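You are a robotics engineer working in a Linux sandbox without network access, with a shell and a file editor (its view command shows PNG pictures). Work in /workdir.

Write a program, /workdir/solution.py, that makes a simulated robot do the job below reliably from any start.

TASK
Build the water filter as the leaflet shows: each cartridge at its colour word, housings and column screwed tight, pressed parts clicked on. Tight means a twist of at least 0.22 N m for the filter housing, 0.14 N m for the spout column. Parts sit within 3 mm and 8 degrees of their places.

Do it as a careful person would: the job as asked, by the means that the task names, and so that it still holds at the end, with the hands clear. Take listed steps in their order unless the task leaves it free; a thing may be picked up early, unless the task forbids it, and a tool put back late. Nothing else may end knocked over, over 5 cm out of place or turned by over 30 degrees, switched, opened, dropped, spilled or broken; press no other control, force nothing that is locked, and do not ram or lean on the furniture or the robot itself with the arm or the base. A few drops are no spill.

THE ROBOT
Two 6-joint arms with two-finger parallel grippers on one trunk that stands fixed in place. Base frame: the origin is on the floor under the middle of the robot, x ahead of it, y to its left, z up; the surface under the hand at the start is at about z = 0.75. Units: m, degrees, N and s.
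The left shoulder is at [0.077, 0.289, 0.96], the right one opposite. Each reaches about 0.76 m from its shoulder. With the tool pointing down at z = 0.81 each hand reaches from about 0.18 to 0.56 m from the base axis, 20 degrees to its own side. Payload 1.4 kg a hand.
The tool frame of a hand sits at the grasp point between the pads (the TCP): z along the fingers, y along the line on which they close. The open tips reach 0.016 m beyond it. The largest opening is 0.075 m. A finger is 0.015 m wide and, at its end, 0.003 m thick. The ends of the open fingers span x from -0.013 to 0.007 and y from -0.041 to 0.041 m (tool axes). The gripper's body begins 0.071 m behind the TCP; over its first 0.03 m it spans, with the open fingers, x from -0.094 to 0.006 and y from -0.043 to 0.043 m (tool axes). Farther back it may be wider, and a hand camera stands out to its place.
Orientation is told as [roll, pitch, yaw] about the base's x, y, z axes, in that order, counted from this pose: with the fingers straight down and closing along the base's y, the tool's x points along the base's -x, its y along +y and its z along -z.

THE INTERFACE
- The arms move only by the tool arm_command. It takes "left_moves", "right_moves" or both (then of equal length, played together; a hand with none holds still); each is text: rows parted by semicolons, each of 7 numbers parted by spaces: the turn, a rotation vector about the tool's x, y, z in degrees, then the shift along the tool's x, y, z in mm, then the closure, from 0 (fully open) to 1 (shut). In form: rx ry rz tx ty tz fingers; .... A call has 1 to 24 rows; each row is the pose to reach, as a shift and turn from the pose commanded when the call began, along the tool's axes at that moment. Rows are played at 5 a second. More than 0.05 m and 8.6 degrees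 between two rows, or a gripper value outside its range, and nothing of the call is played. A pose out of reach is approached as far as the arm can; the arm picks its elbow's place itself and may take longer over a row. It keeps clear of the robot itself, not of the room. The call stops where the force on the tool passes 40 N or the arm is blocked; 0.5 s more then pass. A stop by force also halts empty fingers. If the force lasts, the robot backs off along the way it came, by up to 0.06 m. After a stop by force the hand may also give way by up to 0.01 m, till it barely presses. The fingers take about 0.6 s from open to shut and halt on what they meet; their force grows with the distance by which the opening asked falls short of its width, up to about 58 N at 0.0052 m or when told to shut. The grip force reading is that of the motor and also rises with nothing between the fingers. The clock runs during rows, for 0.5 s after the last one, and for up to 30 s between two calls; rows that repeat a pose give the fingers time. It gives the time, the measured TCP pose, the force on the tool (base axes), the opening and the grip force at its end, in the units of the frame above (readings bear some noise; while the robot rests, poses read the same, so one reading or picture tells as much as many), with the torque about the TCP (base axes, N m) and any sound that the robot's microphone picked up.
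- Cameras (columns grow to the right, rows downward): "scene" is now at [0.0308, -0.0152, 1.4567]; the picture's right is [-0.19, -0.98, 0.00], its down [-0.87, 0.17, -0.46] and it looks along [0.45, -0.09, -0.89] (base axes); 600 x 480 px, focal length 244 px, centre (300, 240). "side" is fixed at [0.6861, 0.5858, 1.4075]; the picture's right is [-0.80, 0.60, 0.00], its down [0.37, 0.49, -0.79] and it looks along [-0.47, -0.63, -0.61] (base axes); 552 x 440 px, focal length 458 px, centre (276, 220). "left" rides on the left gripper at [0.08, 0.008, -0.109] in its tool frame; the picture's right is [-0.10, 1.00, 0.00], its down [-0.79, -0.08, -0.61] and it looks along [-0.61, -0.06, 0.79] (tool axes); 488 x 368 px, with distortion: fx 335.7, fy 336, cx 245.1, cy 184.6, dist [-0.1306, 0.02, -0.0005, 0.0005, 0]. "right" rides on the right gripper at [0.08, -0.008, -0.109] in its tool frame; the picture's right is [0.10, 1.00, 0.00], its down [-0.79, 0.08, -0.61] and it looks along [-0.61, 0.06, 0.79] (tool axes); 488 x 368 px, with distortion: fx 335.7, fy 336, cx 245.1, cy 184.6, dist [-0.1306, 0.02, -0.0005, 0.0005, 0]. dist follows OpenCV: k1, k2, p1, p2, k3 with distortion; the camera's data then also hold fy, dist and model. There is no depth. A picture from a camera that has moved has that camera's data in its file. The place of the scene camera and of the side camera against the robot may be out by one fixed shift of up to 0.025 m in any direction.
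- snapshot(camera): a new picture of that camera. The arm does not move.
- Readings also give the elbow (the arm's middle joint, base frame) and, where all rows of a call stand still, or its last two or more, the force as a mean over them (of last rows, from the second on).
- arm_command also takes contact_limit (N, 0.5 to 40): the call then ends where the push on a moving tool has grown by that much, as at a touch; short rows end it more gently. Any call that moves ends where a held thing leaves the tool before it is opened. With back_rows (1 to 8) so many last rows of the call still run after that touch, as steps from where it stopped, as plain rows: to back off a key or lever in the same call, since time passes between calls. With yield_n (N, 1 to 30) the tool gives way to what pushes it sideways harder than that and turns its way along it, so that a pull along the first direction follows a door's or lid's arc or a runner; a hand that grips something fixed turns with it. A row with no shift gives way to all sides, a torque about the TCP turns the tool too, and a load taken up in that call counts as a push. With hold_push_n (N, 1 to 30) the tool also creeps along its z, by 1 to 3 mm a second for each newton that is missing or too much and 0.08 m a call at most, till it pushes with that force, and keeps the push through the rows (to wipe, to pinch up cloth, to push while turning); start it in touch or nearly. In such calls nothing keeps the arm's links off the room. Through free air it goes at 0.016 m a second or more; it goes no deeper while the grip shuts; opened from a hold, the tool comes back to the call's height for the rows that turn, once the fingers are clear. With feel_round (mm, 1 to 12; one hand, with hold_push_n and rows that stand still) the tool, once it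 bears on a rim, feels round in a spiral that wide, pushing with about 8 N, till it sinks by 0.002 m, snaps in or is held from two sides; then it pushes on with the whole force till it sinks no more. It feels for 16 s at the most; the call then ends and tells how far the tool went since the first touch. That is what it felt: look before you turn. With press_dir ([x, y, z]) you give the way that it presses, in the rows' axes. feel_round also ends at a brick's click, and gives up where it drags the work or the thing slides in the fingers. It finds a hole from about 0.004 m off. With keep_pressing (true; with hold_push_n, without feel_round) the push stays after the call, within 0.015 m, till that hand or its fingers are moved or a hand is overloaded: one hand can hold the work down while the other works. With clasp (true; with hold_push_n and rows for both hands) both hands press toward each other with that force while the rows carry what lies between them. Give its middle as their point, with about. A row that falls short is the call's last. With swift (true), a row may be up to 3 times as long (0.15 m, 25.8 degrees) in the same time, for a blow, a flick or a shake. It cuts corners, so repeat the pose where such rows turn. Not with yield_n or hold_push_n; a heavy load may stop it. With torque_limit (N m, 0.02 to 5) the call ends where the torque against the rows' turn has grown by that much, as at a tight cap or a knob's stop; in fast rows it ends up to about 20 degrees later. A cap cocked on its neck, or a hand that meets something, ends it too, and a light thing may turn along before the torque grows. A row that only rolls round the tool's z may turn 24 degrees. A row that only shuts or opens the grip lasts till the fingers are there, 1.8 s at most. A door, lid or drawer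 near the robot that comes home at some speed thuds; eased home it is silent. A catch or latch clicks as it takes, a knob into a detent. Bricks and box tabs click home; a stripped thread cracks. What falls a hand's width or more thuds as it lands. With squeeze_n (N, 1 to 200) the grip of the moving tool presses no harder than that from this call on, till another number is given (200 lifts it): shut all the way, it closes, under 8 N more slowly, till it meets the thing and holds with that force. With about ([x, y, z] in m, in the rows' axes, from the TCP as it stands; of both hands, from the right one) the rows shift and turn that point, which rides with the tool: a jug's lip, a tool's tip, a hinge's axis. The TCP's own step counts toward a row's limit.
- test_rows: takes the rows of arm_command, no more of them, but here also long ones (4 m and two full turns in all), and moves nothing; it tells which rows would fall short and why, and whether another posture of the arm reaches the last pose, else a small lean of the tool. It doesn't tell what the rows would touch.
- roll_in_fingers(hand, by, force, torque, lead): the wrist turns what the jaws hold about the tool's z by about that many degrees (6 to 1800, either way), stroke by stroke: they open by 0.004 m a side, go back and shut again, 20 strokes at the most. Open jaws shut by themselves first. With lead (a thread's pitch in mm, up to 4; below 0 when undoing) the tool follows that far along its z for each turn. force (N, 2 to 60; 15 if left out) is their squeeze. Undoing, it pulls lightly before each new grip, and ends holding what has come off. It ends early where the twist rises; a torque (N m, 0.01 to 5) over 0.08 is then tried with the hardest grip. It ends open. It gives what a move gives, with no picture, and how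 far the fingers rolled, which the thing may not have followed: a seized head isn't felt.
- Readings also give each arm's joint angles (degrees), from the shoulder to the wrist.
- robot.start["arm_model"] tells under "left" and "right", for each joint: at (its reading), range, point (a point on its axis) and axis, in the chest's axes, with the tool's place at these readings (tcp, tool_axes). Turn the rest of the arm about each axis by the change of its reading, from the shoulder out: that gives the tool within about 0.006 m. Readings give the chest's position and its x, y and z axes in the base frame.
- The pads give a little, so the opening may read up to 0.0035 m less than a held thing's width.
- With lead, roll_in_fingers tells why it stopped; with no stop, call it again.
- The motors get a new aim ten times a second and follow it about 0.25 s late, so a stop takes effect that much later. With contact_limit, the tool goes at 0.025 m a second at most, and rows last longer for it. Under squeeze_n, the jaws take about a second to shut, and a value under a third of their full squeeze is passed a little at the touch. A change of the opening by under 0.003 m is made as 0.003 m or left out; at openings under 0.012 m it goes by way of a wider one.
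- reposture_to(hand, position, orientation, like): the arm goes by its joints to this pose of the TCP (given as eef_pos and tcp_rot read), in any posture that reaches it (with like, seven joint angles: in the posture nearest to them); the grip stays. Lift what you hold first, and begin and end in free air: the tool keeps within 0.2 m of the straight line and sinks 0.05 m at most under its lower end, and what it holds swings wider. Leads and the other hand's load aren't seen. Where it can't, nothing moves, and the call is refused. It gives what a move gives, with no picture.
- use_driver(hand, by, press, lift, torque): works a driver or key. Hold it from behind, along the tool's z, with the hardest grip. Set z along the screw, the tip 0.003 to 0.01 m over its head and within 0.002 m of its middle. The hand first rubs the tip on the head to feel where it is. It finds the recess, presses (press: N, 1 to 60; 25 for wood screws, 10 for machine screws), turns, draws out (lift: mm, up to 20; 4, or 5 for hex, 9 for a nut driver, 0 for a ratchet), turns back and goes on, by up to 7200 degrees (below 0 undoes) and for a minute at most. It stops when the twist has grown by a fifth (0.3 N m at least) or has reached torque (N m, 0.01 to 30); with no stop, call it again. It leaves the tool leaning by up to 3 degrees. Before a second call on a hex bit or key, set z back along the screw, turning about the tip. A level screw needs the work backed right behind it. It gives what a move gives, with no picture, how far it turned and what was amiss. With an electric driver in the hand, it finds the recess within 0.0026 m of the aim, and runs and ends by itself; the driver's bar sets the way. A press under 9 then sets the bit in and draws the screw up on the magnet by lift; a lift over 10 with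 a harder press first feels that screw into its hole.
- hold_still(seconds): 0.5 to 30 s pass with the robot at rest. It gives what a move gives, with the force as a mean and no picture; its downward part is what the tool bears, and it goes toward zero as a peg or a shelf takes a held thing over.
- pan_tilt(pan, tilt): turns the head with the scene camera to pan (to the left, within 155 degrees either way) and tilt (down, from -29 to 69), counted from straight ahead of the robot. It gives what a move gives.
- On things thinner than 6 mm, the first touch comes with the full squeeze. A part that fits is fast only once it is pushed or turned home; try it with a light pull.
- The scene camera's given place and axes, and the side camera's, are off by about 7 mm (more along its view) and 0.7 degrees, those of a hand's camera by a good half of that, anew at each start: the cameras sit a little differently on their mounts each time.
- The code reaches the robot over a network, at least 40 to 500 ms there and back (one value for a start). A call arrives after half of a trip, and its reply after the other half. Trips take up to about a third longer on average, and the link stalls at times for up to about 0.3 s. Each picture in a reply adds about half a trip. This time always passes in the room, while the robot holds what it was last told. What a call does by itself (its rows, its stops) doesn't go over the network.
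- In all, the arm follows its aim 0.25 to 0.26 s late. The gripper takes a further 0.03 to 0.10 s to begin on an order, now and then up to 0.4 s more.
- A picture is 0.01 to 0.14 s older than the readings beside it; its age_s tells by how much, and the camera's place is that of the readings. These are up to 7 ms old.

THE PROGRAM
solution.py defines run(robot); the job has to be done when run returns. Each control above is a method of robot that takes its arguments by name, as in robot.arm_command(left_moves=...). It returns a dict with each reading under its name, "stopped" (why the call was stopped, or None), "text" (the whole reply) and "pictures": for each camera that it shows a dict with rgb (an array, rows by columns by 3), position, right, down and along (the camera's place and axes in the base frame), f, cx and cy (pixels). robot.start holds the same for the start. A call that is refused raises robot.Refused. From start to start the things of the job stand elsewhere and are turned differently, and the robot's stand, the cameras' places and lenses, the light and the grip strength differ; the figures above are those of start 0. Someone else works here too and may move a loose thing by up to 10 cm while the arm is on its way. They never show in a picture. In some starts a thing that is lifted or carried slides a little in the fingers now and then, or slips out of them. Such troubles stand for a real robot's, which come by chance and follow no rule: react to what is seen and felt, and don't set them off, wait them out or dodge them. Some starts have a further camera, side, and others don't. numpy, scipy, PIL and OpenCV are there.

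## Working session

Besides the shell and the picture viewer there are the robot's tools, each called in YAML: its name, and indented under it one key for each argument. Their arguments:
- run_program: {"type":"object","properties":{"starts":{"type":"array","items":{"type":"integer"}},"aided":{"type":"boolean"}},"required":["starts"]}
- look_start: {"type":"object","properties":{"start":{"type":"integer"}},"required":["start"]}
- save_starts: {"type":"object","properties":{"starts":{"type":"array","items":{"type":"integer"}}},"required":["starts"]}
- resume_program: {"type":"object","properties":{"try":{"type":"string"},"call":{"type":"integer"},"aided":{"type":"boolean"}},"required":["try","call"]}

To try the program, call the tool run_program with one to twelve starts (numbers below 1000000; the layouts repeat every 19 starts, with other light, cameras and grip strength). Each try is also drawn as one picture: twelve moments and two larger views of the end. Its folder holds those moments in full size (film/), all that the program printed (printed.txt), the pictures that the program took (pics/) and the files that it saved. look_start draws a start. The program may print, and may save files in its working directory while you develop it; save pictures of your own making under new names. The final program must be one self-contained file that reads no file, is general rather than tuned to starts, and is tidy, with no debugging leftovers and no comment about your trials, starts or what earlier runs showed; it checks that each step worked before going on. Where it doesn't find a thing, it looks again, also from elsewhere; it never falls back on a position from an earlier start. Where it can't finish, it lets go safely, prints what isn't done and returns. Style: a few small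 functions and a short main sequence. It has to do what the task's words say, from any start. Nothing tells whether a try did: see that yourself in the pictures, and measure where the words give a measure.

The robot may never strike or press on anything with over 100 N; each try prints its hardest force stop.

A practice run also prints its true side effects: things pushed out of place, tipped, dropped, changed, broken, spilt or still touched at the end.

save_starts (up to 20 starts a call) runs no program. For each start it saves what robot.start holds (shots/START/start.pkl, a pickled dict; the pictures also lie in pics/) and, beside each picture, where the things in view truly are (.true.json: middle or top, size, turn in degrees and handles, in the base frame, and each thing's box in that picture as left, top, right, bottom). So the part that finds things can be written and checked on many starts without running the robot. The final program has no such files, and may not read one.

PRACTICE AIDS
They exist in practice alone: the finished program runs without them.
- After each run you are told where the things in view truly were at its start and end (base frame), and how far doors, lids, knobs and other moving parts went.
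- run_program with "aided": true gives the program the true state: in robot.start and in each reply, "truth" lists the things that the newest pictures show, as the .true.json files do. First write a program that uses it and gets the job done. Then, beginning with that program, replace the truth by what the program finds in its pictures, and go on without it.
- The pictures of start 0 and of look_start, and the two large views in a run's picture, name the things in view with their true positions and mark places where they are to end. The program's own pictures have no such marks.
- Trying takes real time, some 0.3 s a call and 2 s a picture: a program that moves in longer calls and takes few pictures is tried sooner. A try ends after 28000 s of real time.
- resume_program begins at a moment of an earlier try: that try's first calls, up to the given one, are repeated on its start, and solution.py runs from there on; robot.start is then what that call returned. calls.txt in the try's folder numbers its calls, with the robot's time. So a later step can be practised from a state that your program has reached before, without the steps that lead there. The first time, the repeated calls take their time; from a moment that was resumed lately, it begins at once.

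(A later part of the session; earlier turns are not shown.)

```bash
cd /workdir && cat src/a_geometry.py src/c_view.py; cut -c1-200 src/b_words.py
```

```text
"""Builds the three-stage water filter with both arms, guided by the hand cameras."""
import base64
import contextlib
import copy
import functools
import itertools
import zlib
from collections import namedtuple

import cv2
import numpy as np
from numpy import radians as rad
from numpy.linalg import inv, norm
from scipy.spatial.transform import Rotation

MM = .001
UP = np.array([0., 0, 1])
TABLE = .75


# ---------------------------------------------------------------- frames and kinematics

def turn(axis, angle):
    """Rotation matrix about a coordinate axis."""
    i, j = (axis + 1) % 3, (axis + 2) % 3
    R = np.eye(3)
    R[i, i] = R[j, j] = np.cos(angle)
    R[j, i], R[i, j] = np.sin(angle), -np.sin(angle)
    return R


def frame(R=np.eye(3), p=(0, 0, 0)):
    T = np.eye(4)
    T[:3, :3], T[:3, 3] = R, p
    return T


def flat(x, y, z, yaw=0):
    """An upright frame."""
    return frame(turn(2, yaw), (x, y, z))


def raised(T, height):
    return frame(p=UP * height) @ T


def heading(T):
    return np.arctan2(-T[0, 1], T[1, 1])


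def swivelled(T, angle):
    """The pose T, turned about the upright through it."""
    return frame(turn(2, angle) @ T[:3, :3], T[:3, 3])


def twist(x):
    return frame(cv2.Rodrigues(np.array(x[:3], float))[0], x[3:6])


def untwist(T):
    return np.r_[Rotation.from_matrix(T[:3, :3]).as_rotvec(), T[:3, 3]]


def differ(A, B, millimetres, degrees):
    x = untwist(inv(A) @ B)
    return norm(x[3:]) > millimetres * MM or norm(x[:3]) > rad(degrees)


def carry(T, points):
    return np.asarray(points) @ T[:3, :3].T + T[:3, 3]


def unit(v):
    return v / (norm(v, axis=-1, keepdims=True) + 1e-12)


def spread(degrees, millimetres, height=0):
    """Covariance of a twist from the scatter of its turn, about a point at this height, and of its shift."""
    scatter = np.diag(np.r_[rad(degrees) * np.ones(3), np.multiply(millimetres, MM) * np.ones(3)])
    scatter[3:, :3] = np.cross(UP * height, scatter[:3, :3]).T
    return scatter @ scatter.T


DOWN = np.diag([-1., 1, -1])
UPPER_ARM, FOREARM, WRIST, PALM = .264, np.array([.245, 0, .06]), .074, np.array([.044, 0, .1663])
LOW, HIGH = rad([-140, -85, -62, -85, -84, -114]), rad([140, 115, 82, 85, 84, 114])


def tool(point, pitch=0, yaw=0):
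    """Tool pose with the fingers leaning forward from straight down by pitch, toward the heading yaw (degrees)."""
    return frame(turn(2, rad(yaw)) @ turn(1, -rad(pitch)) @ DOWN, point)


def forward(q):
    """Tool pose, seen from the arm's first joint."""
    swing = turn(2, q[0])
    wrist = swing @ turn(1, q[1] + q[2] + q[3])
    R = wrist @ turn(2, q[4]) @ turn(0, q[5]) @ turn(1, np.pi / 2)
    arm = [.02, 0, 0] + turn(1, q[1])[:, 2] * UPPER_ARM + turn(1, q[1] + q[2]) @ FOREARM
    return frame(R, swing @ arm + wrist[:, 0] * WRIST + R @ PALM)


def inverse(T):
    w = T[:3, 3] - T[:3, :3] @ PALM
    swing = np.arctan2(w[1], w[0])
    z = turn(2, -swing) @ T[:3, 2]
    pitch, yaw = np.arctan2(-z[2], z[0]), np.arcsin(z[1])
    out, up, fore = norm(w[:2]) - .02 - WRIST * np.cos(pitch), w[2] + WRIST * np.sin(pitch), norm(FOREARM)
    bend = np.arccos(np.clip((out ** 2 + up ** 2 - UPPER_ARM ** 2 - fore ** 2) / (2 * UPPER_ARM * fore), -1, 1))
    shoulder = np.arctan2(out, up) - np.arctan2(fore * np.sin(bend), UPPER_ARM + fore * np.cos(bend))
    elbow = bend - np.arctan2(FOREARM[0], FOREARM[2])
    roll = (turn(2, swing) @ turn(1, pitch) @ turn(2, yaw)).T @ T[:3, :3] @ turn(1, -np.pi / 2)
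    return np.array([swing, shoulder, elbow, pitch - shoulder - elbow, yaw, np.arctan2(roll[2, 1], roll[1, 1])])


# ---------------------------------------------------------------- clearance

def block(a, b, radius, extra=0):
    """An obstacle: all that lies within the radius of the line from a to b, seen from above, up to the line's top."""
    return [*a[:2], *b[:2], radius, max(a[2], b[2]) + extra]


def clearance(T, balls, blocks):
    """The least gap between balls (x, y, z, radius), given in the frame T, and these obstacles."""
    points, blocks = carry(T, balls[:, :3])[:, None], np.asarray(blocks)
    offset, line = points[..., :2] - blocks[:, :2], blocks[:, 2:4] - blocks[:, :2]
    offset = offset - line * np.clip((offset * line).sum(2) / ((line ** 2).sum(1) + 1e-9), 0, 1)[..., None]
    aside, over = np.sqrt((offset ** 2).sum(2)) - blocks[:, 4], points[..., 2] - blocks[:, 5]
    gaps = np.where((aside > 0) & (over > 0), np.sqrt(aside ** 2 + over ** 2), np.maximum(aside, over))
    return (gaps - balls[:, 3:]).min()


@functools.cache
def gripper_balls(width):
    """Balls in the tool frame that fill the fingers, the gripper's body, the wrist and the camera."""
    balls = []
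    for z in 14.5, 8, 0, -8, -17, -28, -40, -52, -62:
        near, far, r = (np.interp(-z, (-16, 17, 52, 62), row) for row in ((6.5, 9, 12, 12), (-6, -29, -54, -85), (1.5, 3, 9.5, 9.5)))
        balls += [(x, side * (width / MM / 2 + r), z, r) for x in np.linspace(near - r, far + r, 3) for side in (-1, 1)]
    balls += [(x, side * (width / MM / 2 + 8), -61, 9) for x in (-57, -88) for side in (-1, 1)]
    balls += [(x, y, z, 14) for x in (-82, -43, -6) for y in (-34, -12, 12, 34) for z in (-79, -110)]
    balls += [(-44, 0, z, 38) for z in (-140, -175, -210)] + [(x, 0, -120, 8) for x in (20, 40, 60)]
    return np.array(balls + [(90, y, -121, 18) for y in (-8, 8)]) * MM


def wrist_balls(q):
    """Balls, seen from the arm's first joint, that fill the forearm's end and the motor that juts out from the wrist."""
    wrist = frame(turn(2, q[0]) @ turn(1, q[1] + q[2] + q[3]), carry(forward(q), -PALM))
    return np.c_[carry(wrist, [(-WRIST, 0, 0), (0, 0, .045), (0, 0, .07)]), (.04, .033, .033)]


TRUNK = [block((0, -.4, .861), (0, .4, .861), .163)] + [block((.05, y, .95), (.05, y, .95), .06) for y in (-.3, .3)]


def trunk_gap(T, balls):
    """The least gap between these balls and the trunk's slab, whose underside mirrors its top."""
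    x, y, z = carry(T, balls[:, :3]).T
    return clearance(np.eye(4), np.c_[x, y, .833 + abs(z - .833), balls[:, 3]], TRUNK)


def above(G, height):
    """The tool's pose G raised and, near the trunk, brought out from under the slab's edge."""
    return frame(p=(np.clip(.205 - G[0, 3], 0, height), 0, height)) @ G


def behind_trunk(eye, points):
    """Whether the front edge of the trunk's slab hides these points from the eye."""
    edge, way = [.168, 0, .861] - eye, points - eye
    return (edge[0] > 0) & (edge[0] * way[..., 2] < edge[2] * way[..., 0])

# ---------------------------------------------------------------- pictures

class View:
    """A hand camera's picture, the pose it was taken from and, for each pixel, how far out nothing is in the way."""

    def __init__(self, picture, pose):
        self.rgb = cv2.GaussianBlur(picture['rgb'].astype(np.float32), (0, 0), .6)
        self.grey = np.log(self.rgb.mean(2) + 15)
        self.focal, self.centre = ([float(picture[key]) for key in keys] for keys in (('f', 'fy'), ('cx', 'cy')))
        self.lens = [float(k) for k in picture['dist'][:2]]
        self.pose, self.maps, self.gripper = pose, {}, []
        self.mask()

    def project(self, points, T=np.eye(4), shifts=None):
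        """Pixels of points that are given in the frame T; with shifts of that frame, a row for each."""
        seen = np.moveaxis(carry(inv(self.pose) @ T, points), -1, 0)
        if shifts is not None:
            seen = np.add(seen[:, None], (shifts @ self.pose[:3, :3]).T[..., None], dtype=np.float32)
        x, y = np.clip(seen[:2] / np.maximum(seen[2], MM), -3, 3)
        r2 = x * x + y * y
        bulge = 1 + r2 * (self.lens[0] + self.lens[1] * r2)
        return np.stack([v * bulge * f + c for v, f, c in zip((x, y), self.focal, self.centre)], -1)

    def range(self, points):
        return np.hypot(points[..., 0] - self.pose[0, 3], points[..., 1] - self.pose[1, 3])

    def mask(self, bodies=()):
        """Takes the gripper and these convex bodies, given by their corners, as all that is in the way."""
        self.free = np.full(self.grey.shape, 9, np.float32)
        covers = [(self.range(corners).min() + 2 * MM, self.project(corners)) for corners in bodies
                  if carry(inv(self.pose), corners)[:, 2].min() > .01]
        for reach, pixels in sorted(covers, key=lambda cover: -cover[0]) + [(0, pixels) for pixels in self.gripper]:
            hull = cv2.convexHull(pixels.round().astype(np.int32))
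            cv2.fillConvexPoly(self.free, hull, float(reach))
            cv2.polylines(self.free, [hull], True, float(reach), 6)

    def sight(self, points, T=np.eye(4), shifts=None):
        """Pixels of these points, and which of them are in sight."""
        pixels = self.project(points, T, shifts)
        places = carry(T, points) if shifts is None else (T[:3, 3] + shifts)[:, None]
        free = sample(self.free, pixels, cv2.INTER_NEAREST, cv2.BORDER_CONSTANT) > self.range(places)
        return pixels, free & ~behind_trunk(self.pose[:3, 3], places)

    def normals(self, outline, T):
        """The way out across each point of an outline, in the picture."""
        points, along, outward, _ = outline
        pixels = self.project(points, T)
        normal = unit(self.project(points + along * 1e-4, T) - pixels)[:, ::-1] * [1, -1]
        return normal * np.sign(((self.project(points + outward * 1e-4, T) - pixels) * normal).sum(1, keepdims=True))

    def lettering(self, T, half, step):
        """The fine detail round the origin of T's plane, seen square on, and where that is in sight."""
        u, v = np.meshgrid(*(np.arange(-round(h / step), round(h / step) + 1) * step for h in half))
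        pixels, seen = self.sight(np.dstack([u, v, 0 * u]), T)
        patch = sample(self.grey, pixels)
        return patch - cv2.GaussianBlur(patch, (0, 0), 3 * MM / step), seen

    def edges(self, outline, T, reach):
        """Seeks each point of an outline across its edge. Gives the pixel, the normal there and the contrast."""
        (pixels, seen), normal, cue = self.sight(outline[0], T), self.normals(outline, T), outline[3]
        steps = np.arange(-reach - 1, reach + 1.1, .25)
        profile = sample(self.rgb, pixels[:, None] + steps[:, None] * normal[:, None], cv2.INTER_CUBIC)
        change = (profile[:, 6:] - profile[:, :-6]) / (profile.mean((1, 2), keepdims=True) + 15)
        rise = np.where(cue.any(1)[:, None], (change * cue[:, None]).sum(2), norm(change, axis=2))
        best = (rise * (1 - .3 * (steps[3:-3] / reach) ** 2)).argmax(1)
        rows = np.arange(len(best))
        for _ in range(3):
            best = np.clip(best, 1, rise.shape[1] - 2)
            best += np.stack([rise[rows, best + k] for k in (-1, 0, 1)]).argmax(0) - 1
        found = pixels + steps[best + 3, None] * normal
        inside = (best > 0) & (best < rise.shape[1] - 1)
        return found, normal, np.where(seen, np.maximum(rise[rows, best], 0) * inside, np.nan)


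def sample(image, pixels, mode=cv2.INTER_LINEAR, border=cv2.BORDER_REPLICATE):
    grid = np.asarray(pixels, np.float32).reshape(-1, pixels.shape[-2], 2)
    return cv2.remap(image, grid, None, mode, borderMode=border).reshape(pixels.shape[:-1] + image.shape[2:])


def circle(centre, radius, cue, count=36):
    """Outline of a level circle: points, tangents, outward directions and the change of colour going outward."""
    angle = np.arange(count) * 2 * np.pi / count
    out = np.c_[np.cos(angle), np.sin(angle), 0 * angle]
    return centre + radius * out, out[:, [1, 0, 2]] * [-1, 1, 0], out, np.ones((count, 3)) * cue


def join(outlines):
    return tuple(np.vstack(column) for column in zip(*outlines))


def adjust(view, T, doubt, match, reaches, guess=None):
    """Fits the pose T of a thing to what match() finds of it in the picture, within the covariance doubt.
    Gives the twist that corrects T, its covariance and the last misses in pixels."""
    x, prior = untwist(inv(T) @ (T if guess is None else guess)), inv(doubt)
    for reach in reaches:
        points, pixels, normals, weights = match(T @ twist(x), reach)

        def miss(x):
            return ((view.project(points, T @ twist(x)) - pixels) * normals).sum(1)

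        for scale in np.linspace(max(reach / 2, .5), max(reach / 6, .5), 4):
            misses = miss(x)
            J = np.array([(miss(x + d * 1e-6) - misses) / 1e-6 for d in np.eye(6)])
            weighted = J * weights / (scale ** 2 + misses ** 2)
            left = inv(prior + weighted @ J.T)
            x = x - left @ (prior @ x + weighted @ misses)
    return x, left, miss(x)


def edge_matches(view, outline, T, reach):
    pixels, normals, contrast = view.edges(outline, T, reach)
    good = contrast > .05
    return outline[0][good], pixels[good], normals[good], np.minimum(contrast[good] / .3, 1) * .5


def peak(scores):
    """Height and place, finer than a cell, of the highest score."""
    y, x = np.unravel_index(scores[1:-1, 1:-1].argmax(), np.subtract(scores.shape, 2))
    near = scores[y:y + 3, x:x + 3]
    shift = [(a - c) / min(2 * (a + c - 2 * b), -1e-6) for a, b, c in (near[1], near[:, 1])]
    return near[1, 1], np.array([x + 1, y + 1]) + np.clip(shift, -1, 1)


def read_labels(view, base, reach):
    """The place and the pixel of each word that is read within reach of its place on the base."""
    found = []
    for place, word in zip(LABELS, WORDS):
        rows, columns = word.shape
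        patch, seen = view.lettering(base @ frame(p=place), np.array([columns - 1, rows - 1]) * MM / 8 + reach, MM / 4)
        score, at = peak(cv2.matchTemplate(patch, word, cv2.TM_CCOEFF_NORMED))
        x, y = at.round().astype(int)
        if score > (.65 if reach > 6 * MM else .72) and seen[y:y + rows, x:x + columns][6:-6, 6:-6].mean() > .9:
            shift = (at - np.subtract(patch.shape, (rows, columns))[::-1] / 2) * MM / 4
            found.append((place, view.project(place + [*shift, 0], base)))
    return found


def seek_base(view, headings):
    """Searches a whole picture for the collars and the print of the base. Gives the best score and pose."""
    ray = view.pose[:3, :3] @ unit(np.array([0, -.15, 1]))
    middle = view.pose[:3, 3] + ray * (TABLE + DECK - view.pose[2, 3]) / min(ray[2], -.4)
    grain = np.random.default_rng(0).normal(0, .012, (501, 501)).astype(np.float32)

    def spun(image, degrees):
        return cv2.warpAffine(image, cv2.getRotationMatrix2D((250, 250), degrees, 1), image.shape)

    def likeness(patch, template):
        template = cv2.GaussianBlur(template.astype(np.float32), (0, 0), .8)
        scores = cv2.matchTemplate(patch + grain, template - cv2.GaussianBlur(template, (0, 0), 3), cv2.TM_CCOEFF_NORMED)
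        scores = np.pad(np.maximum(scores - .25, 0), [(n // 2, (n - 1) // 2) for n in template.shape])
        return cv2.GaussianBlur(cv2.dilate(scores, np.ones((9, 9))), (0, 0), 3)

    deck, rims = (np.multiply(*view.lettering(flat(*middle[:2], TABLE + z), (.25, .25), MM)) for z in (DECK, .043))
    radius = norm(np.mgrid[-27:28, -27:28], axis=0)
    socket = likeness(rims, np.interp(radius, (19.5, 20.5, 22.5, 23.5), (0, 1, 1, .5)))
    port = likeness(rims, np.interp(radius[14:-14, 14:-14], (6.5, 7.5, 10, 11), (0, 1, 1, .6)))
    words = [np.pad(cv2.resize(word, None, fx=.25, fy=.25, interpolation=cv2.INTER_AREA), 3) for word in WORDS]
    best = (-1, None)
    for degrees in headings:
        maps = [likeness(spun(deck, degrees), word) * share for word, share in zip(words, (1, 1, 1, .5, .5))]
        maps += [spun(socket, degrees)] * 3 + [spun(port, degrees)] * 2
        total = sum(cv2.warpAffine(m, np.c_[np.eye(2), -place[:2] / MM], m.shape)
                    for m, place in zip(maps, [*LABELS, *HOLES]))
        score, at = peak(total)
        if score > best[0]:
            best = score, flat(*middle[:2], TABLE, rad(degrees)) @ flat(*(at - 250) * MM, 0)
    return best


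# ---------------------------------------------------------------- the base and its print

DECK = 30 * MM
SOCKETS = [np.array([x, 26, 30]) * MM for x in (-82, 0, 82)]
INLET, OUTLET, PIN = (np.array([x, -38, 30]) * MM for x in (-41, 41, 100))
HOLES = [*SOCKETS, INLET, OUTLET]
LABELS = np.array([(-82, -11, 30), (0, -11, 30), (82, -11, 30), (-16, -42, 30), (16, -42, 30)]) * MM
# "1 WHITE", "2 BLACK", "3 ORANGE", "IN" and "OUT" as one strip of bits, four to the millimetre.
PRINT = (
    'c-pO2JC5T<5UoZ7+YXHF)WJaQBTP7f!1ht*2oow0L<$oq^aTv~DCS@ShdzRPuz^z=8<++Nw%@DfN2Ar+UXL3>0csXs{a#g3<X@b7ik*0oy|_jyaY'
    ';gBd-1Iu#Px0zn{#dqg+R1Y=bR)`gpUwD0l`sN3eyo$#jX73v!yr?4pzlc)G%#n-%<FSc@H}lJ`^D;>K-CMh0pbt7jb~_BSlsL#0X)D<B8+>id)Q'
    'CMbLL^!gyLOn&s9JQHY4F;k>7CP?6ZeJ{0jvPchKSh)^=MV?+Na9EGJBla{3Imhcr-6+@CsM7JXD<>q=4QHp*so#m{ATD^CZSv}t@A$X0WeN|7xf'
    'DPj~7CwAJ3PtqEY7G5cJ&B6gEQo8c_lxOUdNzFGW6gjg0}hYfApY1L0MZAzwfBwbDj@a&KJM{ID)$6Mn^wgLQtkp2w;qaL!Sqf{TLOLC*_H4%tR?'
    'Cb5?a9b2;GgEqvn7(QY23h`hJ9?+jvS+kv+k(ghvS1*3eEKJnGPE$iug9^{gX@loU)RQ#e(ou;=-ASbggDsKY~rI@|@kaswZC@9Cp^OtP`hP<;G|'
    'U_NAJ&p@z&V1NyHSzPzJfagaQub8I5kVxl4LTR#JslM>tuk5>Mj5C@lsrbZZofF#orNI;b^HzH{MrZ}LtG9UWj+x+~nfa3<7eSnUnI;Vprg%i|u0'
    '`s`dCo+>7@4C;oRDe^fR?0aEz1lLgnke(B(Rm>`oQah4qILq#SYI*4+>$b5R5J4Nwd$N&(s<*xPI>25<{(miLG^njrul2hofeMeKQ(NiV>O+sKZ!'
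    '%L<u&m_Pe(?j%)5X2sYdoFkm~xZ`nAA8lDcfAj4r>v1C~%UQ>p>j(yRv;xC-VP5Z^RYx0HD+c0#kdO^&;;_^WI6%!uF!@wH(2Jzb#JTx5%t3Do>&'
    'G1Ar5yzH1Diwx>*vs)Rq#hqn`wDTGQl1ZVC9ytiDcP~iTh88!%#J4p{9BrRq~nK3A3em^rLN1IZx_qT**eYcObc+(B?j0Kxx+kE-HBxXV_*ow!u@'
    'vYCiclho`=_IEZcz*xv6p5X+aiVvDYvqrlnQdIWC^%X4%q=NPFfikJmcPFKgFR+jV(nPjXXbbkE_p=QII(HY}n4!IM3n>^U)o&k*$sH)(f2&#;U0'
    'oy;>s6JD2=9+iqf{QgHEo=_S41Td3cX!?PscQjp*xPhimG<|#|djw!f{=cKk-?QT>8pl=1U7SS4-ybtCZPo5MGX})=(=aEyjM8ytfPUhTaN?J;#x'
    '&27QcM+PtUyT-Bd3!3=+>`<FX&WRI(2w8$TKN*u-d5uMK!gnZ<z2F?P@x%je(**Y44HiB)7>6J@sQ%n)T~a$<<E`Q$D(`nl{kozFJq6?|SWmd7AJ'
    '86$YvQ^SZHau6$V0fx0kk-W=<YFhji9fvfSmf6Coo#i1vo')
WORDS = np.unpackbits(np.frombuffer(zlib.decompress(base64.b85decode(PRINT)), np.uint8))[:597 * 41].reshape(-1, 41).T
WORDS = np.split(cv2.GaussianBlur(-WORDS.astype(np.float32), (0, 0), 2), [161, 322, 483, 532], axis=1)
```

```bash
cd /workdir && cat src/d_rig.py src/e_hand.py
```

```text
# ---------------------------------------------------------------- calibration

BRIGHTER = unit(np.ones(3))


def finger_outline():
    """The silhouette of the open fingers in the tool frame."""
    lines = []
    for side in (-1, 1):
        outer = [(7.4 - .08 * z, side * (37.5 + thick), z) for z, thick in ((10, 3), (4, 3.5), (-3, 4.2), (-10, 4.9))]
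        inner = [(x, side * 37.5, z) for x, z in ((-10, 8.5), (-15, 2.5), (-21, -5.5), (-26, -13))]
        for line, out in ((outer, side), (inner, -side)):
            lines.append((np.array(line) * MM, unit(np.gradient(line, axis=0)), np.tile([0, out, 0], (4, 1))))
        tip = [(6.3, side * y, 13.7) for y in (38.8, 39, 39.2)]
        lines.append((np.array(tip) * MM, np.tile([0, 1, 0], (3, 1)), np.tile([1, 0, 1], (3, 1))))
    return join([(*line, np.tile(BRIGHTER, (len(line[0]), 1))) for line in lines])


def gripper_pieces(width):
    """Corners, in the tool frame, of the convex pieces of the gripper that its camera sees."""
    def ring(side, z, near, far, thick):
        return [(x, side * (width / MM / 2 + y), z) for x in (near, far) for y in (0, thick)]

    rings = (14, 6.5, -6, 3), (-17, 9, -29, 6), (-52, 12, -54, 19), (-75, 12, -60, 24)
    pieces = [ring(side, *a) + ring(side, *b) for side in (-1, 1) for a, b in zip(rings, rings[1:])]
    pieces.append([(x, y, z) for x in (6, -60) for y in (-75, 75) for z in (-66.5, -80)])
    return np.array(pieces) * MM


def collar(hole):
    """The height and the inner and outer radius of the collar round a socket or a port."""
    return np.array((14, 20, 23) if hole[1] > 0 else (11.2, 6.9, 10.5)) * MM


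RIMS = join([circle(hole + UP * collar(hole)[0], radius, cue, 36 if radius > 15 * MM else 18)
             for hole in HOLES for radius, cue in zip(collar(hole)[1:], (BRIGHTER, -BRIGHTER))])


class Rig:
    """Kalman filter for what the readings do not tell: for each arm the errors of its joints, of its root and of
    its camera's mount and a little play, and the place of the filter's base."""

    ARM = {'left': slice(0, 24), 'right': slice(24, 48)}
    ROOT = {'left': flat(.06, .3, .96), 'right': flat(.06, -.3, .96)}
    PLAY = np.diag(spread(.12, .45))

    def __init__(self):
        self.forget()

    def forget(self):
        arm = np.r_[rad([1, 1.2, 1.2, 2, 2, 2]) ** 2, np.diag(spread(.6, 8)), np.diag(spread(.5, (4, 3, 5))), self.PLAY]
        self.x = np.zeros(51)
        self.P = np.diag(np.r_[arm, arm, .01, .01, .1])
        self.found = False
        for side in self.ARM:
            q = self.joints(side, tool((.35, self.ROOT[side][1, 3] / 2, .87), 10))
            self.pin(lambda x: self.tool(side, q, x)[:3, 3], 4 * MM)

    def tool(self, side, q, x=None):
        errors = (self.x if x is None else x)[self.ARM[side]]
        return self.ROOT[side] @ twist(errors[6:12]) @ forward(q + errors[:6]) @ twist(errors[18:])

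    def joints(self, side, T):
        errors = self.x[self.ARM[side]]
        return inverse(inv(self.ROOT[side] @ twist(errors[6:12])) @ T @ inv(twist(errors[18:]))) - errors[:6]

    def mount(self, hand, x=None):
        return hand.mount @ twist((self.x if x is None else x)[self.ARM[hand.side]][12:18])

    def camera(self, hand, x=None):
        return self.tool(hand.side, hand.q, x) @ self.mount(hand, x)

    def base(self, x=None):
        x, y, yaw = (self.x if x is None else x)[48:]
        return flat(x, y, TABLE, yaw)

    def loosen_base(self, millimetres, degrees):
        self.P[48:, 48:] += np.diag(np.diag(spread(degrees, millimetres))[[3, 4, 2]])

    def pin(self, figures, scatter=0):
        """Takes it as known, within this scatter, that these figures of the state have the values they now have."""
        H = np.array([(figures(self.x + d * 1e-6) - figures(self.x)) / 1e-6 for d in np.eye(len(self.x))]).T
        self.P -= self.P @ H.T @ inv(H @ self.P @ H.T + np.eye(len(H)) * scatter ** 2) @ H @ self.P

    def observe(self, view, sight, match, reaches, accept, guess=None):
        """Updates the state from a thing whose pose in the camera's frame is sight(state)."""
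        x = self.x
        for reaches in reaches, reaches[-1:]:
            seen = sight(x)
            H = np.array([untwist(inv(seen) @ sight(x + d * 1e-6)) / 1e-6 for d in np.eye(len(x))]).T
            expected, doubt = view.pose @ seen @ twist(H @ (self.x - x)), H @ self.P @ H.T
            change, left, misses = adjust(view, expected, doubt, match, reaches, guess)
            if not accept(misses) or change @ inv(doubt) @ change > 50:
                return False
            gain = self.P @ H.T @ inv(doubt)
            x, guess = self.x + gain @ change, expected @ twist(change)
        self.x, self.P = x, self.P - gain @ (doubt - left) @ gain.T
        return True

    def see_fingers(self, hand, view):
        outline = finger_outline()
        return self.observe(view, lambda x: inv(self.mount(hand, x)),
                            lambda T, reach: edge_matches(view, outline, T, reach), (16, 8, 4, 2),
                            lambda misses: (abs(misses) < 1.5).sum() >= len(outline[0]) - 1)

    def see_base(self, view, reaches=(8, 4, 2), guess=None):
        """Fits the base by its labels and its collars. True if it was seen well."""
        hand, labels = view.hand, []
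        play = slice(self.ARM[hand.side].stop - 6, self.ARM[hand.side].stop)
        self.x[play] = self.P[play] = self.P[:, play] = 0
        self.P[play, play] = np.diag(self.PLAY)

        def match(T, reach):
            labels[:] = read_labels(view, T, (reach + 1) * MM)
            found = [([place, place], [pixel, pixel], np.eye(2), [3, 3]) for place, pixel in labels]
            if reach < 6 or not found:
                found.append(edge_matches(view, RIMS, T, reach))
            return tuple(np.concatenate(column) for column in zip(*found))

        def accept(misses):
            close = abs(misses) < .7
            return (all(abs(misses[:2 * len(labels)]) < 1.5) and len(labels) + close.sum() / 25 > 2
                    and (labels or guess is None and close.mean() > .6))

        done = self.observe(view, lambda x: inv(self.camera(hand, x)) @ self.base(x), match, reaches, accept, guess)
        view.pose = self.camera(hand)
        self.found |= done
        return done

    def find_base(self, view):
        """Seeks the base in a picture whose tilt is in doubt. True if it was found; else also gives the likeliest place."""
        pose, known, best = view.pose, self.found, (0, None)
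        headings = np.degrees(self.x[50]) + np.arange(-10, 11, 5) if known else range(0, 360, 5)
        for tilt in (0, 3, -3, 6, -6, 9, -9)[:7 if known else 3]:
            view.pose = tilted = pose @ frame(turn(0, rad(tilt)))
            score, base = seek_base(view, headings)
            view.pose, best = pose, max(best, (score, base), key=lambda found: found[0])
            if not known:
                self.x[48:] = *base[:2, 3], heading(base)
            if score > 1.3 and self.see_base(view, (12, 5, 3, 2), pose @ inv(tilted) @ base):
                return True, self.base()
        return False, best[1]


# ---------------------------------------------------------------- one arm

FRICTION = rad([.27, .8, .58, .42, .35, .35])
STIFFNESS = np.array([80, 80, 80, 10, 10, 10])
BACKLASH = rad([.07, 0, 0, 0, 0, 0])
OPEN = 75 * MM


def camera_pose(picture):
    u, _, v = np.linalg.svd(np.c_[picture['right'], picture['down'], picture['along']])
    return frame(u @ v, picture['position'])


class Hand:
    """One arm. It takes and gives true poses, and leads each joint by as much as friction holds it back."""

    def __init__(self, robot, rig, side):
        self.robot, self.rig, self.side, self.root = robot, rig, side, Rig.ROOT[side]
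        self.outward, self.way, self.read, self.opening, self.asked = np.sign(self.root[1, 3]), np.zeros(6), None, OPEN, OPEN
        self.trusted, self.aligned, self.brightest, self.heard, self.load, self.grip = True, False, 0, '', None, None
        self.parking = tool((.26, self.outward * .42, 1), 10, self.outward * 20)
        self.note(robot.start)
        self.aim = self.read.copy()
        self.mount = inv(self.root @ forward(self.read)) @ camera_pose(robot.start['pictures'][side])

    def note(self, reply):
        turned = Rotation.from_euler('xyz', reply[self.side + '_tcp_rot'], degrees=True).as_matrix()
        self.note_pose(frame(turned @ DOWN, reply[self.side + '_eef_pos']))
        self.width, self.torque = reply[self.side + '_width'], reply[self.side + '_ft_torque'][2]
        self.heard += str(reply.get('heard', ''))

    def note_pose(self, T):
        read = inverse(inv(self.root) @ T)
        if self.read is not None:
            self.way = np.where(abs(read - self.read) > rad(.15), np.sign(read - self.read), self.way)
        self.read, self.q = read, read - BACKLASH * self.way

    def pose(self):
        return self.rig.tool(self.side, self.q)

    def joints(self, T):
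        return self.rig.joints(self.side, T)

    def balls(self):
        """Balls in the tool frame that stand for the gripper and what it holds."""
        held = carry(self.load.local, self.load.shape.corners) if self.load else np.zeros((0, 3))
        return np.vstack([gripper_balls(round(max(self.width, self.opening), 2)), np.pad(held, ((0, 0), (0, 1)))])

    def gap(self, T, blocks):
        """How near the wrist, the gripper and what it holds come to these obstacles, with the tool at the pose T."""
        return min(clearance(T, self.balls(), blocks), clearance(self.root, wrist_balls(self.joints(T)), blocks))

    def azimuth(self, point):
        return np.degrees(np.arctan2(*(point - self.root[:3, 3])[1::-1]))

    def reaches(self, T):
        return self.room(self.joints(T), max(self.width, self.opening)) > 0

    def room(self, q, width):
        """The gap that the hand, opened to this width, keeps to the trunk and the upper arm at these joint angles."""
        T, balls = forward(q), gripper_balls(round(width, 3))
        if not np.all((q > LOW) & (q < HIGH)):
            return -1
        if T[0, 3] > .32:
            return 1
        x, y, z = turn(1, -q[1]) @ (turn(2, -q[0]) @ carry(T, (.09, 0, -.121)) - [.02, 0, 0])
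        return min(trunk_gap(self.root @ T, balls[:-2]) - 6 * MM, trunk_gap(self.root @ T, balls[-2:]),
                   norm([x, max(abs(y) - .02, 0), min(z, 0)]) - .062)

    def nearest(self, T):
        """The pose T or, where that is out of reach, one that is nearer to the shoulder or leans forward."""
        out = unit((T[:3, 3] - self.root[:3, 3]) * [1, 1, 0])
        for back, lean in sorted(itertools.product(range(-60, 201, 15), range(0, 41, 8)), key=lambda c: abs(c[0]) + 3 * c[1]):
            pose = frame(twist([*np.cross(out, UP) * rad(lean), 0, 0, 0])[:3, :3] @ T[:3, :3], T[:3, 3] - out * back * MM)
            if self.reaches(pose) and self.joints(pose)[2] > LOW[2] + rad(4):
                return pose
        return T

    def send(self, aims, **options):
        """Plays these joint aims as rows."""
        back, rows = inv(forward(self.aim)), []
        for aim in aims:
            x = untwist(back @ forward(aim))
            rows.append(' '.join(f'{v:.3f}' for v in (*np.degrees(x[:3]), *x[3:] / MM, 1 - self.opening / OPEN)))
        try:
            reply = self.robot.arm_command(**{self.side + '_moves': '; '.join(rows)}, **options)
        except self.robot.Refused as refusal:
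            raise Mishap(refusal)
        self.note(reply)
        self.aim, self.asked = aims[-1].copy(), self.opening
        if reply['stopped'] or any('out of reach' in key for key in reply):
            self.aim, self.trusted = self.read.copy(), False
            blocked = differ(forward(self.read), forward(aims[-1]), 15, 10)
            return reply['stopped'] or ('the arm was blocked' if blocked else None)

    def play(self, *aims, rest=1, until='torque grew', **options):
        """Sets the fingers, goes through these joint aims and rests at the last. True if the expected stop ended that."""
        rows, stretch = [self.aim], 3 if options.get('swift') else 1
        for aim in aims:
            rows += in_steps(rows[-1], aim, stretch)
        rows = rows[int(self.opening == self.asked):] + rows[-1:] * rest
        while rows:
            rows[:1] = in_steps(self.aim, rows[0], stretch)
            stopped, rows = self.send(rows[:24], **options), rows[24:]
            if stopped and until not in stopped:
                raise Mishap(stopped)
            if stopped:
                return True
        return False

    def follow(self, poses, free=True, **options):
        """Moves through these poses. After a free move, the joints' lag shows where the aim really is."""
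        start, at, aims, lead = self.q, self.q.copy(), [], self.aim - self.q
        for pose in poses:
            q = np.clip(self.joints(pose), LOW - .02, HIGH + .02)
            going = abs(q - at) > rad(.07)
            lead[going], at[going] = (FRICTION * np.sign(q - at))[going], q[going]
            aims.append(q + lead)
        stopped = self.play(*aims, **options)
        if free and not stopped:
            slid = (abs(self.q - start) > rad(1)) & (abs(lead) == FRICTION)
            self.aim += slid * (.5 if self.trusted else 1) * (self.q + lead - self.aim)
            self.aim, self.trusted = self.q + np.clip(self.aim - self.q, -1.3 * FRICTION, 1.3 * FRICTION), True
        return stopped

    def path(self, goals, step=35 * MM):
        poses = [self.pose()]
        for goal in goals:
            poses += sweep(self.root, poses[-1], goal, step)
            poses += poses[-1:] * (step > 20 * MM and goal is not goals[-1])
        return poses[1:]

    def go(self, *goals, step=35 * MM, **options):
        return self.follow(self.path(goals, step), **options)

    def holding(self, T):
        """The tool's pose that puts the held thing at the pose T."""
        return T @ inv(self.load.local)

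    def push(self, T, force):
        """Pushes the held thing down along the upright through T with this force. Gives its height over T."""
        G = self.holding(raised(T, self.height_over(T)))
        self.play(self.pressing(G, self.load.local, force), rest=3, until='blocked')
        return self.height_over(T)

    def pressing(self, G, local, force):
        """The joint aim with which the tool at the pose G pushes a thing, held at the pose local, down with this force."""
        q = self.joints(G)
        lead = FRICTION * np.sign(self.joints(raised(G, -force * MM / 10)) - q)
        return q + lead - force * self.motion(q, local)[:, 2] / STIFFNESS

    def peck(self, T, depth):
        """Sets the held thing down through the pose T by the shoulder joint alone, so that friction in the others
        cannot spoil its aim. Gives how far below T it got."""
        shoulder, bias = np.eye(6)[1], np.zeros(3)
        line = self.motion(self.joints(self.holding(T)), self.load.local)[1]
        for allowed in np.linspace(1, 2.2, 8) * MM:
            hover = frame(p=bias + line / line[2] * 4 * MM) @ self.holding(T)
            self.go(raised(hover, 10 * MM), hover, step=6 * MM)
            foot = self.load.pose()[:3, 3] - T[:3, 3]
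            miss = foot - line / line[2] * foot[2]
            if norm(miss) < allowed:
                break
            bias = np.clip(bias - .4 * miss, -2.5 * MM, 2.5 * MM)
        if norm(miss) > 4 * MM:
            raise Mishap('the hand is held up on its way')
        aim = np.where(shoulder, self.q + FRICTION, self.aim)
        self.play(*(aim - shoulder * (foot[2] + depth) / line[2] * k / 4 for k in range(1, 5)))
        say('     peck tries %d miss'%round((allowed/MM-1)/1.2*7+1),miss[:2]*1000,'depth %.1f'%(-self.height_over(T)*1000))
        return -self.height_over(T)

    def height_over(self, T):
        return self.load.pose()[2, 3] - T[2, 3]

    def motion(self, q, local):
        """How the foot of a thing, held at the pose local, moves with each joint."""
        feet = np.array([(self.rig.tool(self.side, q + d) @ local)[:3, 3] for d in np.eye(7, 6) * 1e-6])
        return (feet[:6] - feet[6]) / 1e-6

    def jaws(self, width, rest=1, **options):
        self.opening = min(width, OPEN)
        return self.play(rest=rest, **options)

    def look(self):
        """A new picture. The first ones with open fingers also tell how the camera sits on the hand."""
        picture = self.robot.snapshot(camera=self.side)['pictures'][self.side]
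        self.note_pose(camera_pose(picture) @ inv(self.mount))
        if not self.aligned and self.width > OPEN - MM / 2:
            self.brightest = np.maximum(self.brightest, picture['rgb'])
            self.aligned = any(self.rig.see_fingers(self, View({**picture, 'rgb': rgb}, self.rig.camera(self)))
                               for rgb in (picture['rgb'], self.brightest))
        view = View(picture, self.rig.camera(self))
        view.hand, view.q, view.tool = self, self.q, self.pose()
        view.gripper = view.project(gripper_pieces(self.width), view.tool)
        view.mask()
        return view


class Mishap(Exception):
    """A step did not go as meant, and may be tried again."""


class Unfinished(Exception):
    """The job cannot be finished."""


def in_steps(start, end, stretch):
    """Joint aims from start to end, near enough to each other for one row each."""
    x = untwist(inv(forward(start)) @ forward(end))
    if max(norm(x[:3]) / rad(8.4), norm(x[3:]) / (49 * MM)) < stretch and abs(end - start).max() < 1:
        return [end]
    return in_steps(start, (start + end) / 2, stretch) + in_steps((start + end) / 2, end, stretch)


def sweep(root, start, end, step):
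    """Poses from start to end, eased, on a line that bends round the arm's first joint where it is near that."""
    a, b = start[:3, 3] - root[:3, 3], end[:3, 3] - root[:3, 3]
    swings, outs = np.arctan2(*np.transpose([a, b])[1::-1]), norm([a[:2], b[:2]], axis=1)
    Ra, Rb = (turn(2, -swing) @ T[:3, :3] for swing, T in zip(swings, (start, end)))
    roll = inverse(inv(root) @ end)[5] - inverse(inv(root) @ start)[5]
    lean = Rotation.from_matrix(Ra.T @ Rb @ turn(2, -roll)).as_rotvec()
    count = int(1.25 * max(norm(b - a) / step, (norm(lean) + abs(roll - swings[1] + swings[0])) / rad(7.5))) + 1
    poses = []
    for t in np.arange(1, count + 1) / count:
        t = .5 * t + .5 * t * t * (3 - 2 * t)
        p = a + (b - a) * t
        p[:2] *= max(1, min(np.interp(t, (0, 1), outs), .35) / norm(p[:2]))
        R = turn(2, np.arctan2(p[1], p[0])) @ Ra @ cv2.Rodrigues(lean * t)[0] @ turn(2, roll * t)
        poses.append(frame(R, root[:3, 3] + p))
    return poses
```

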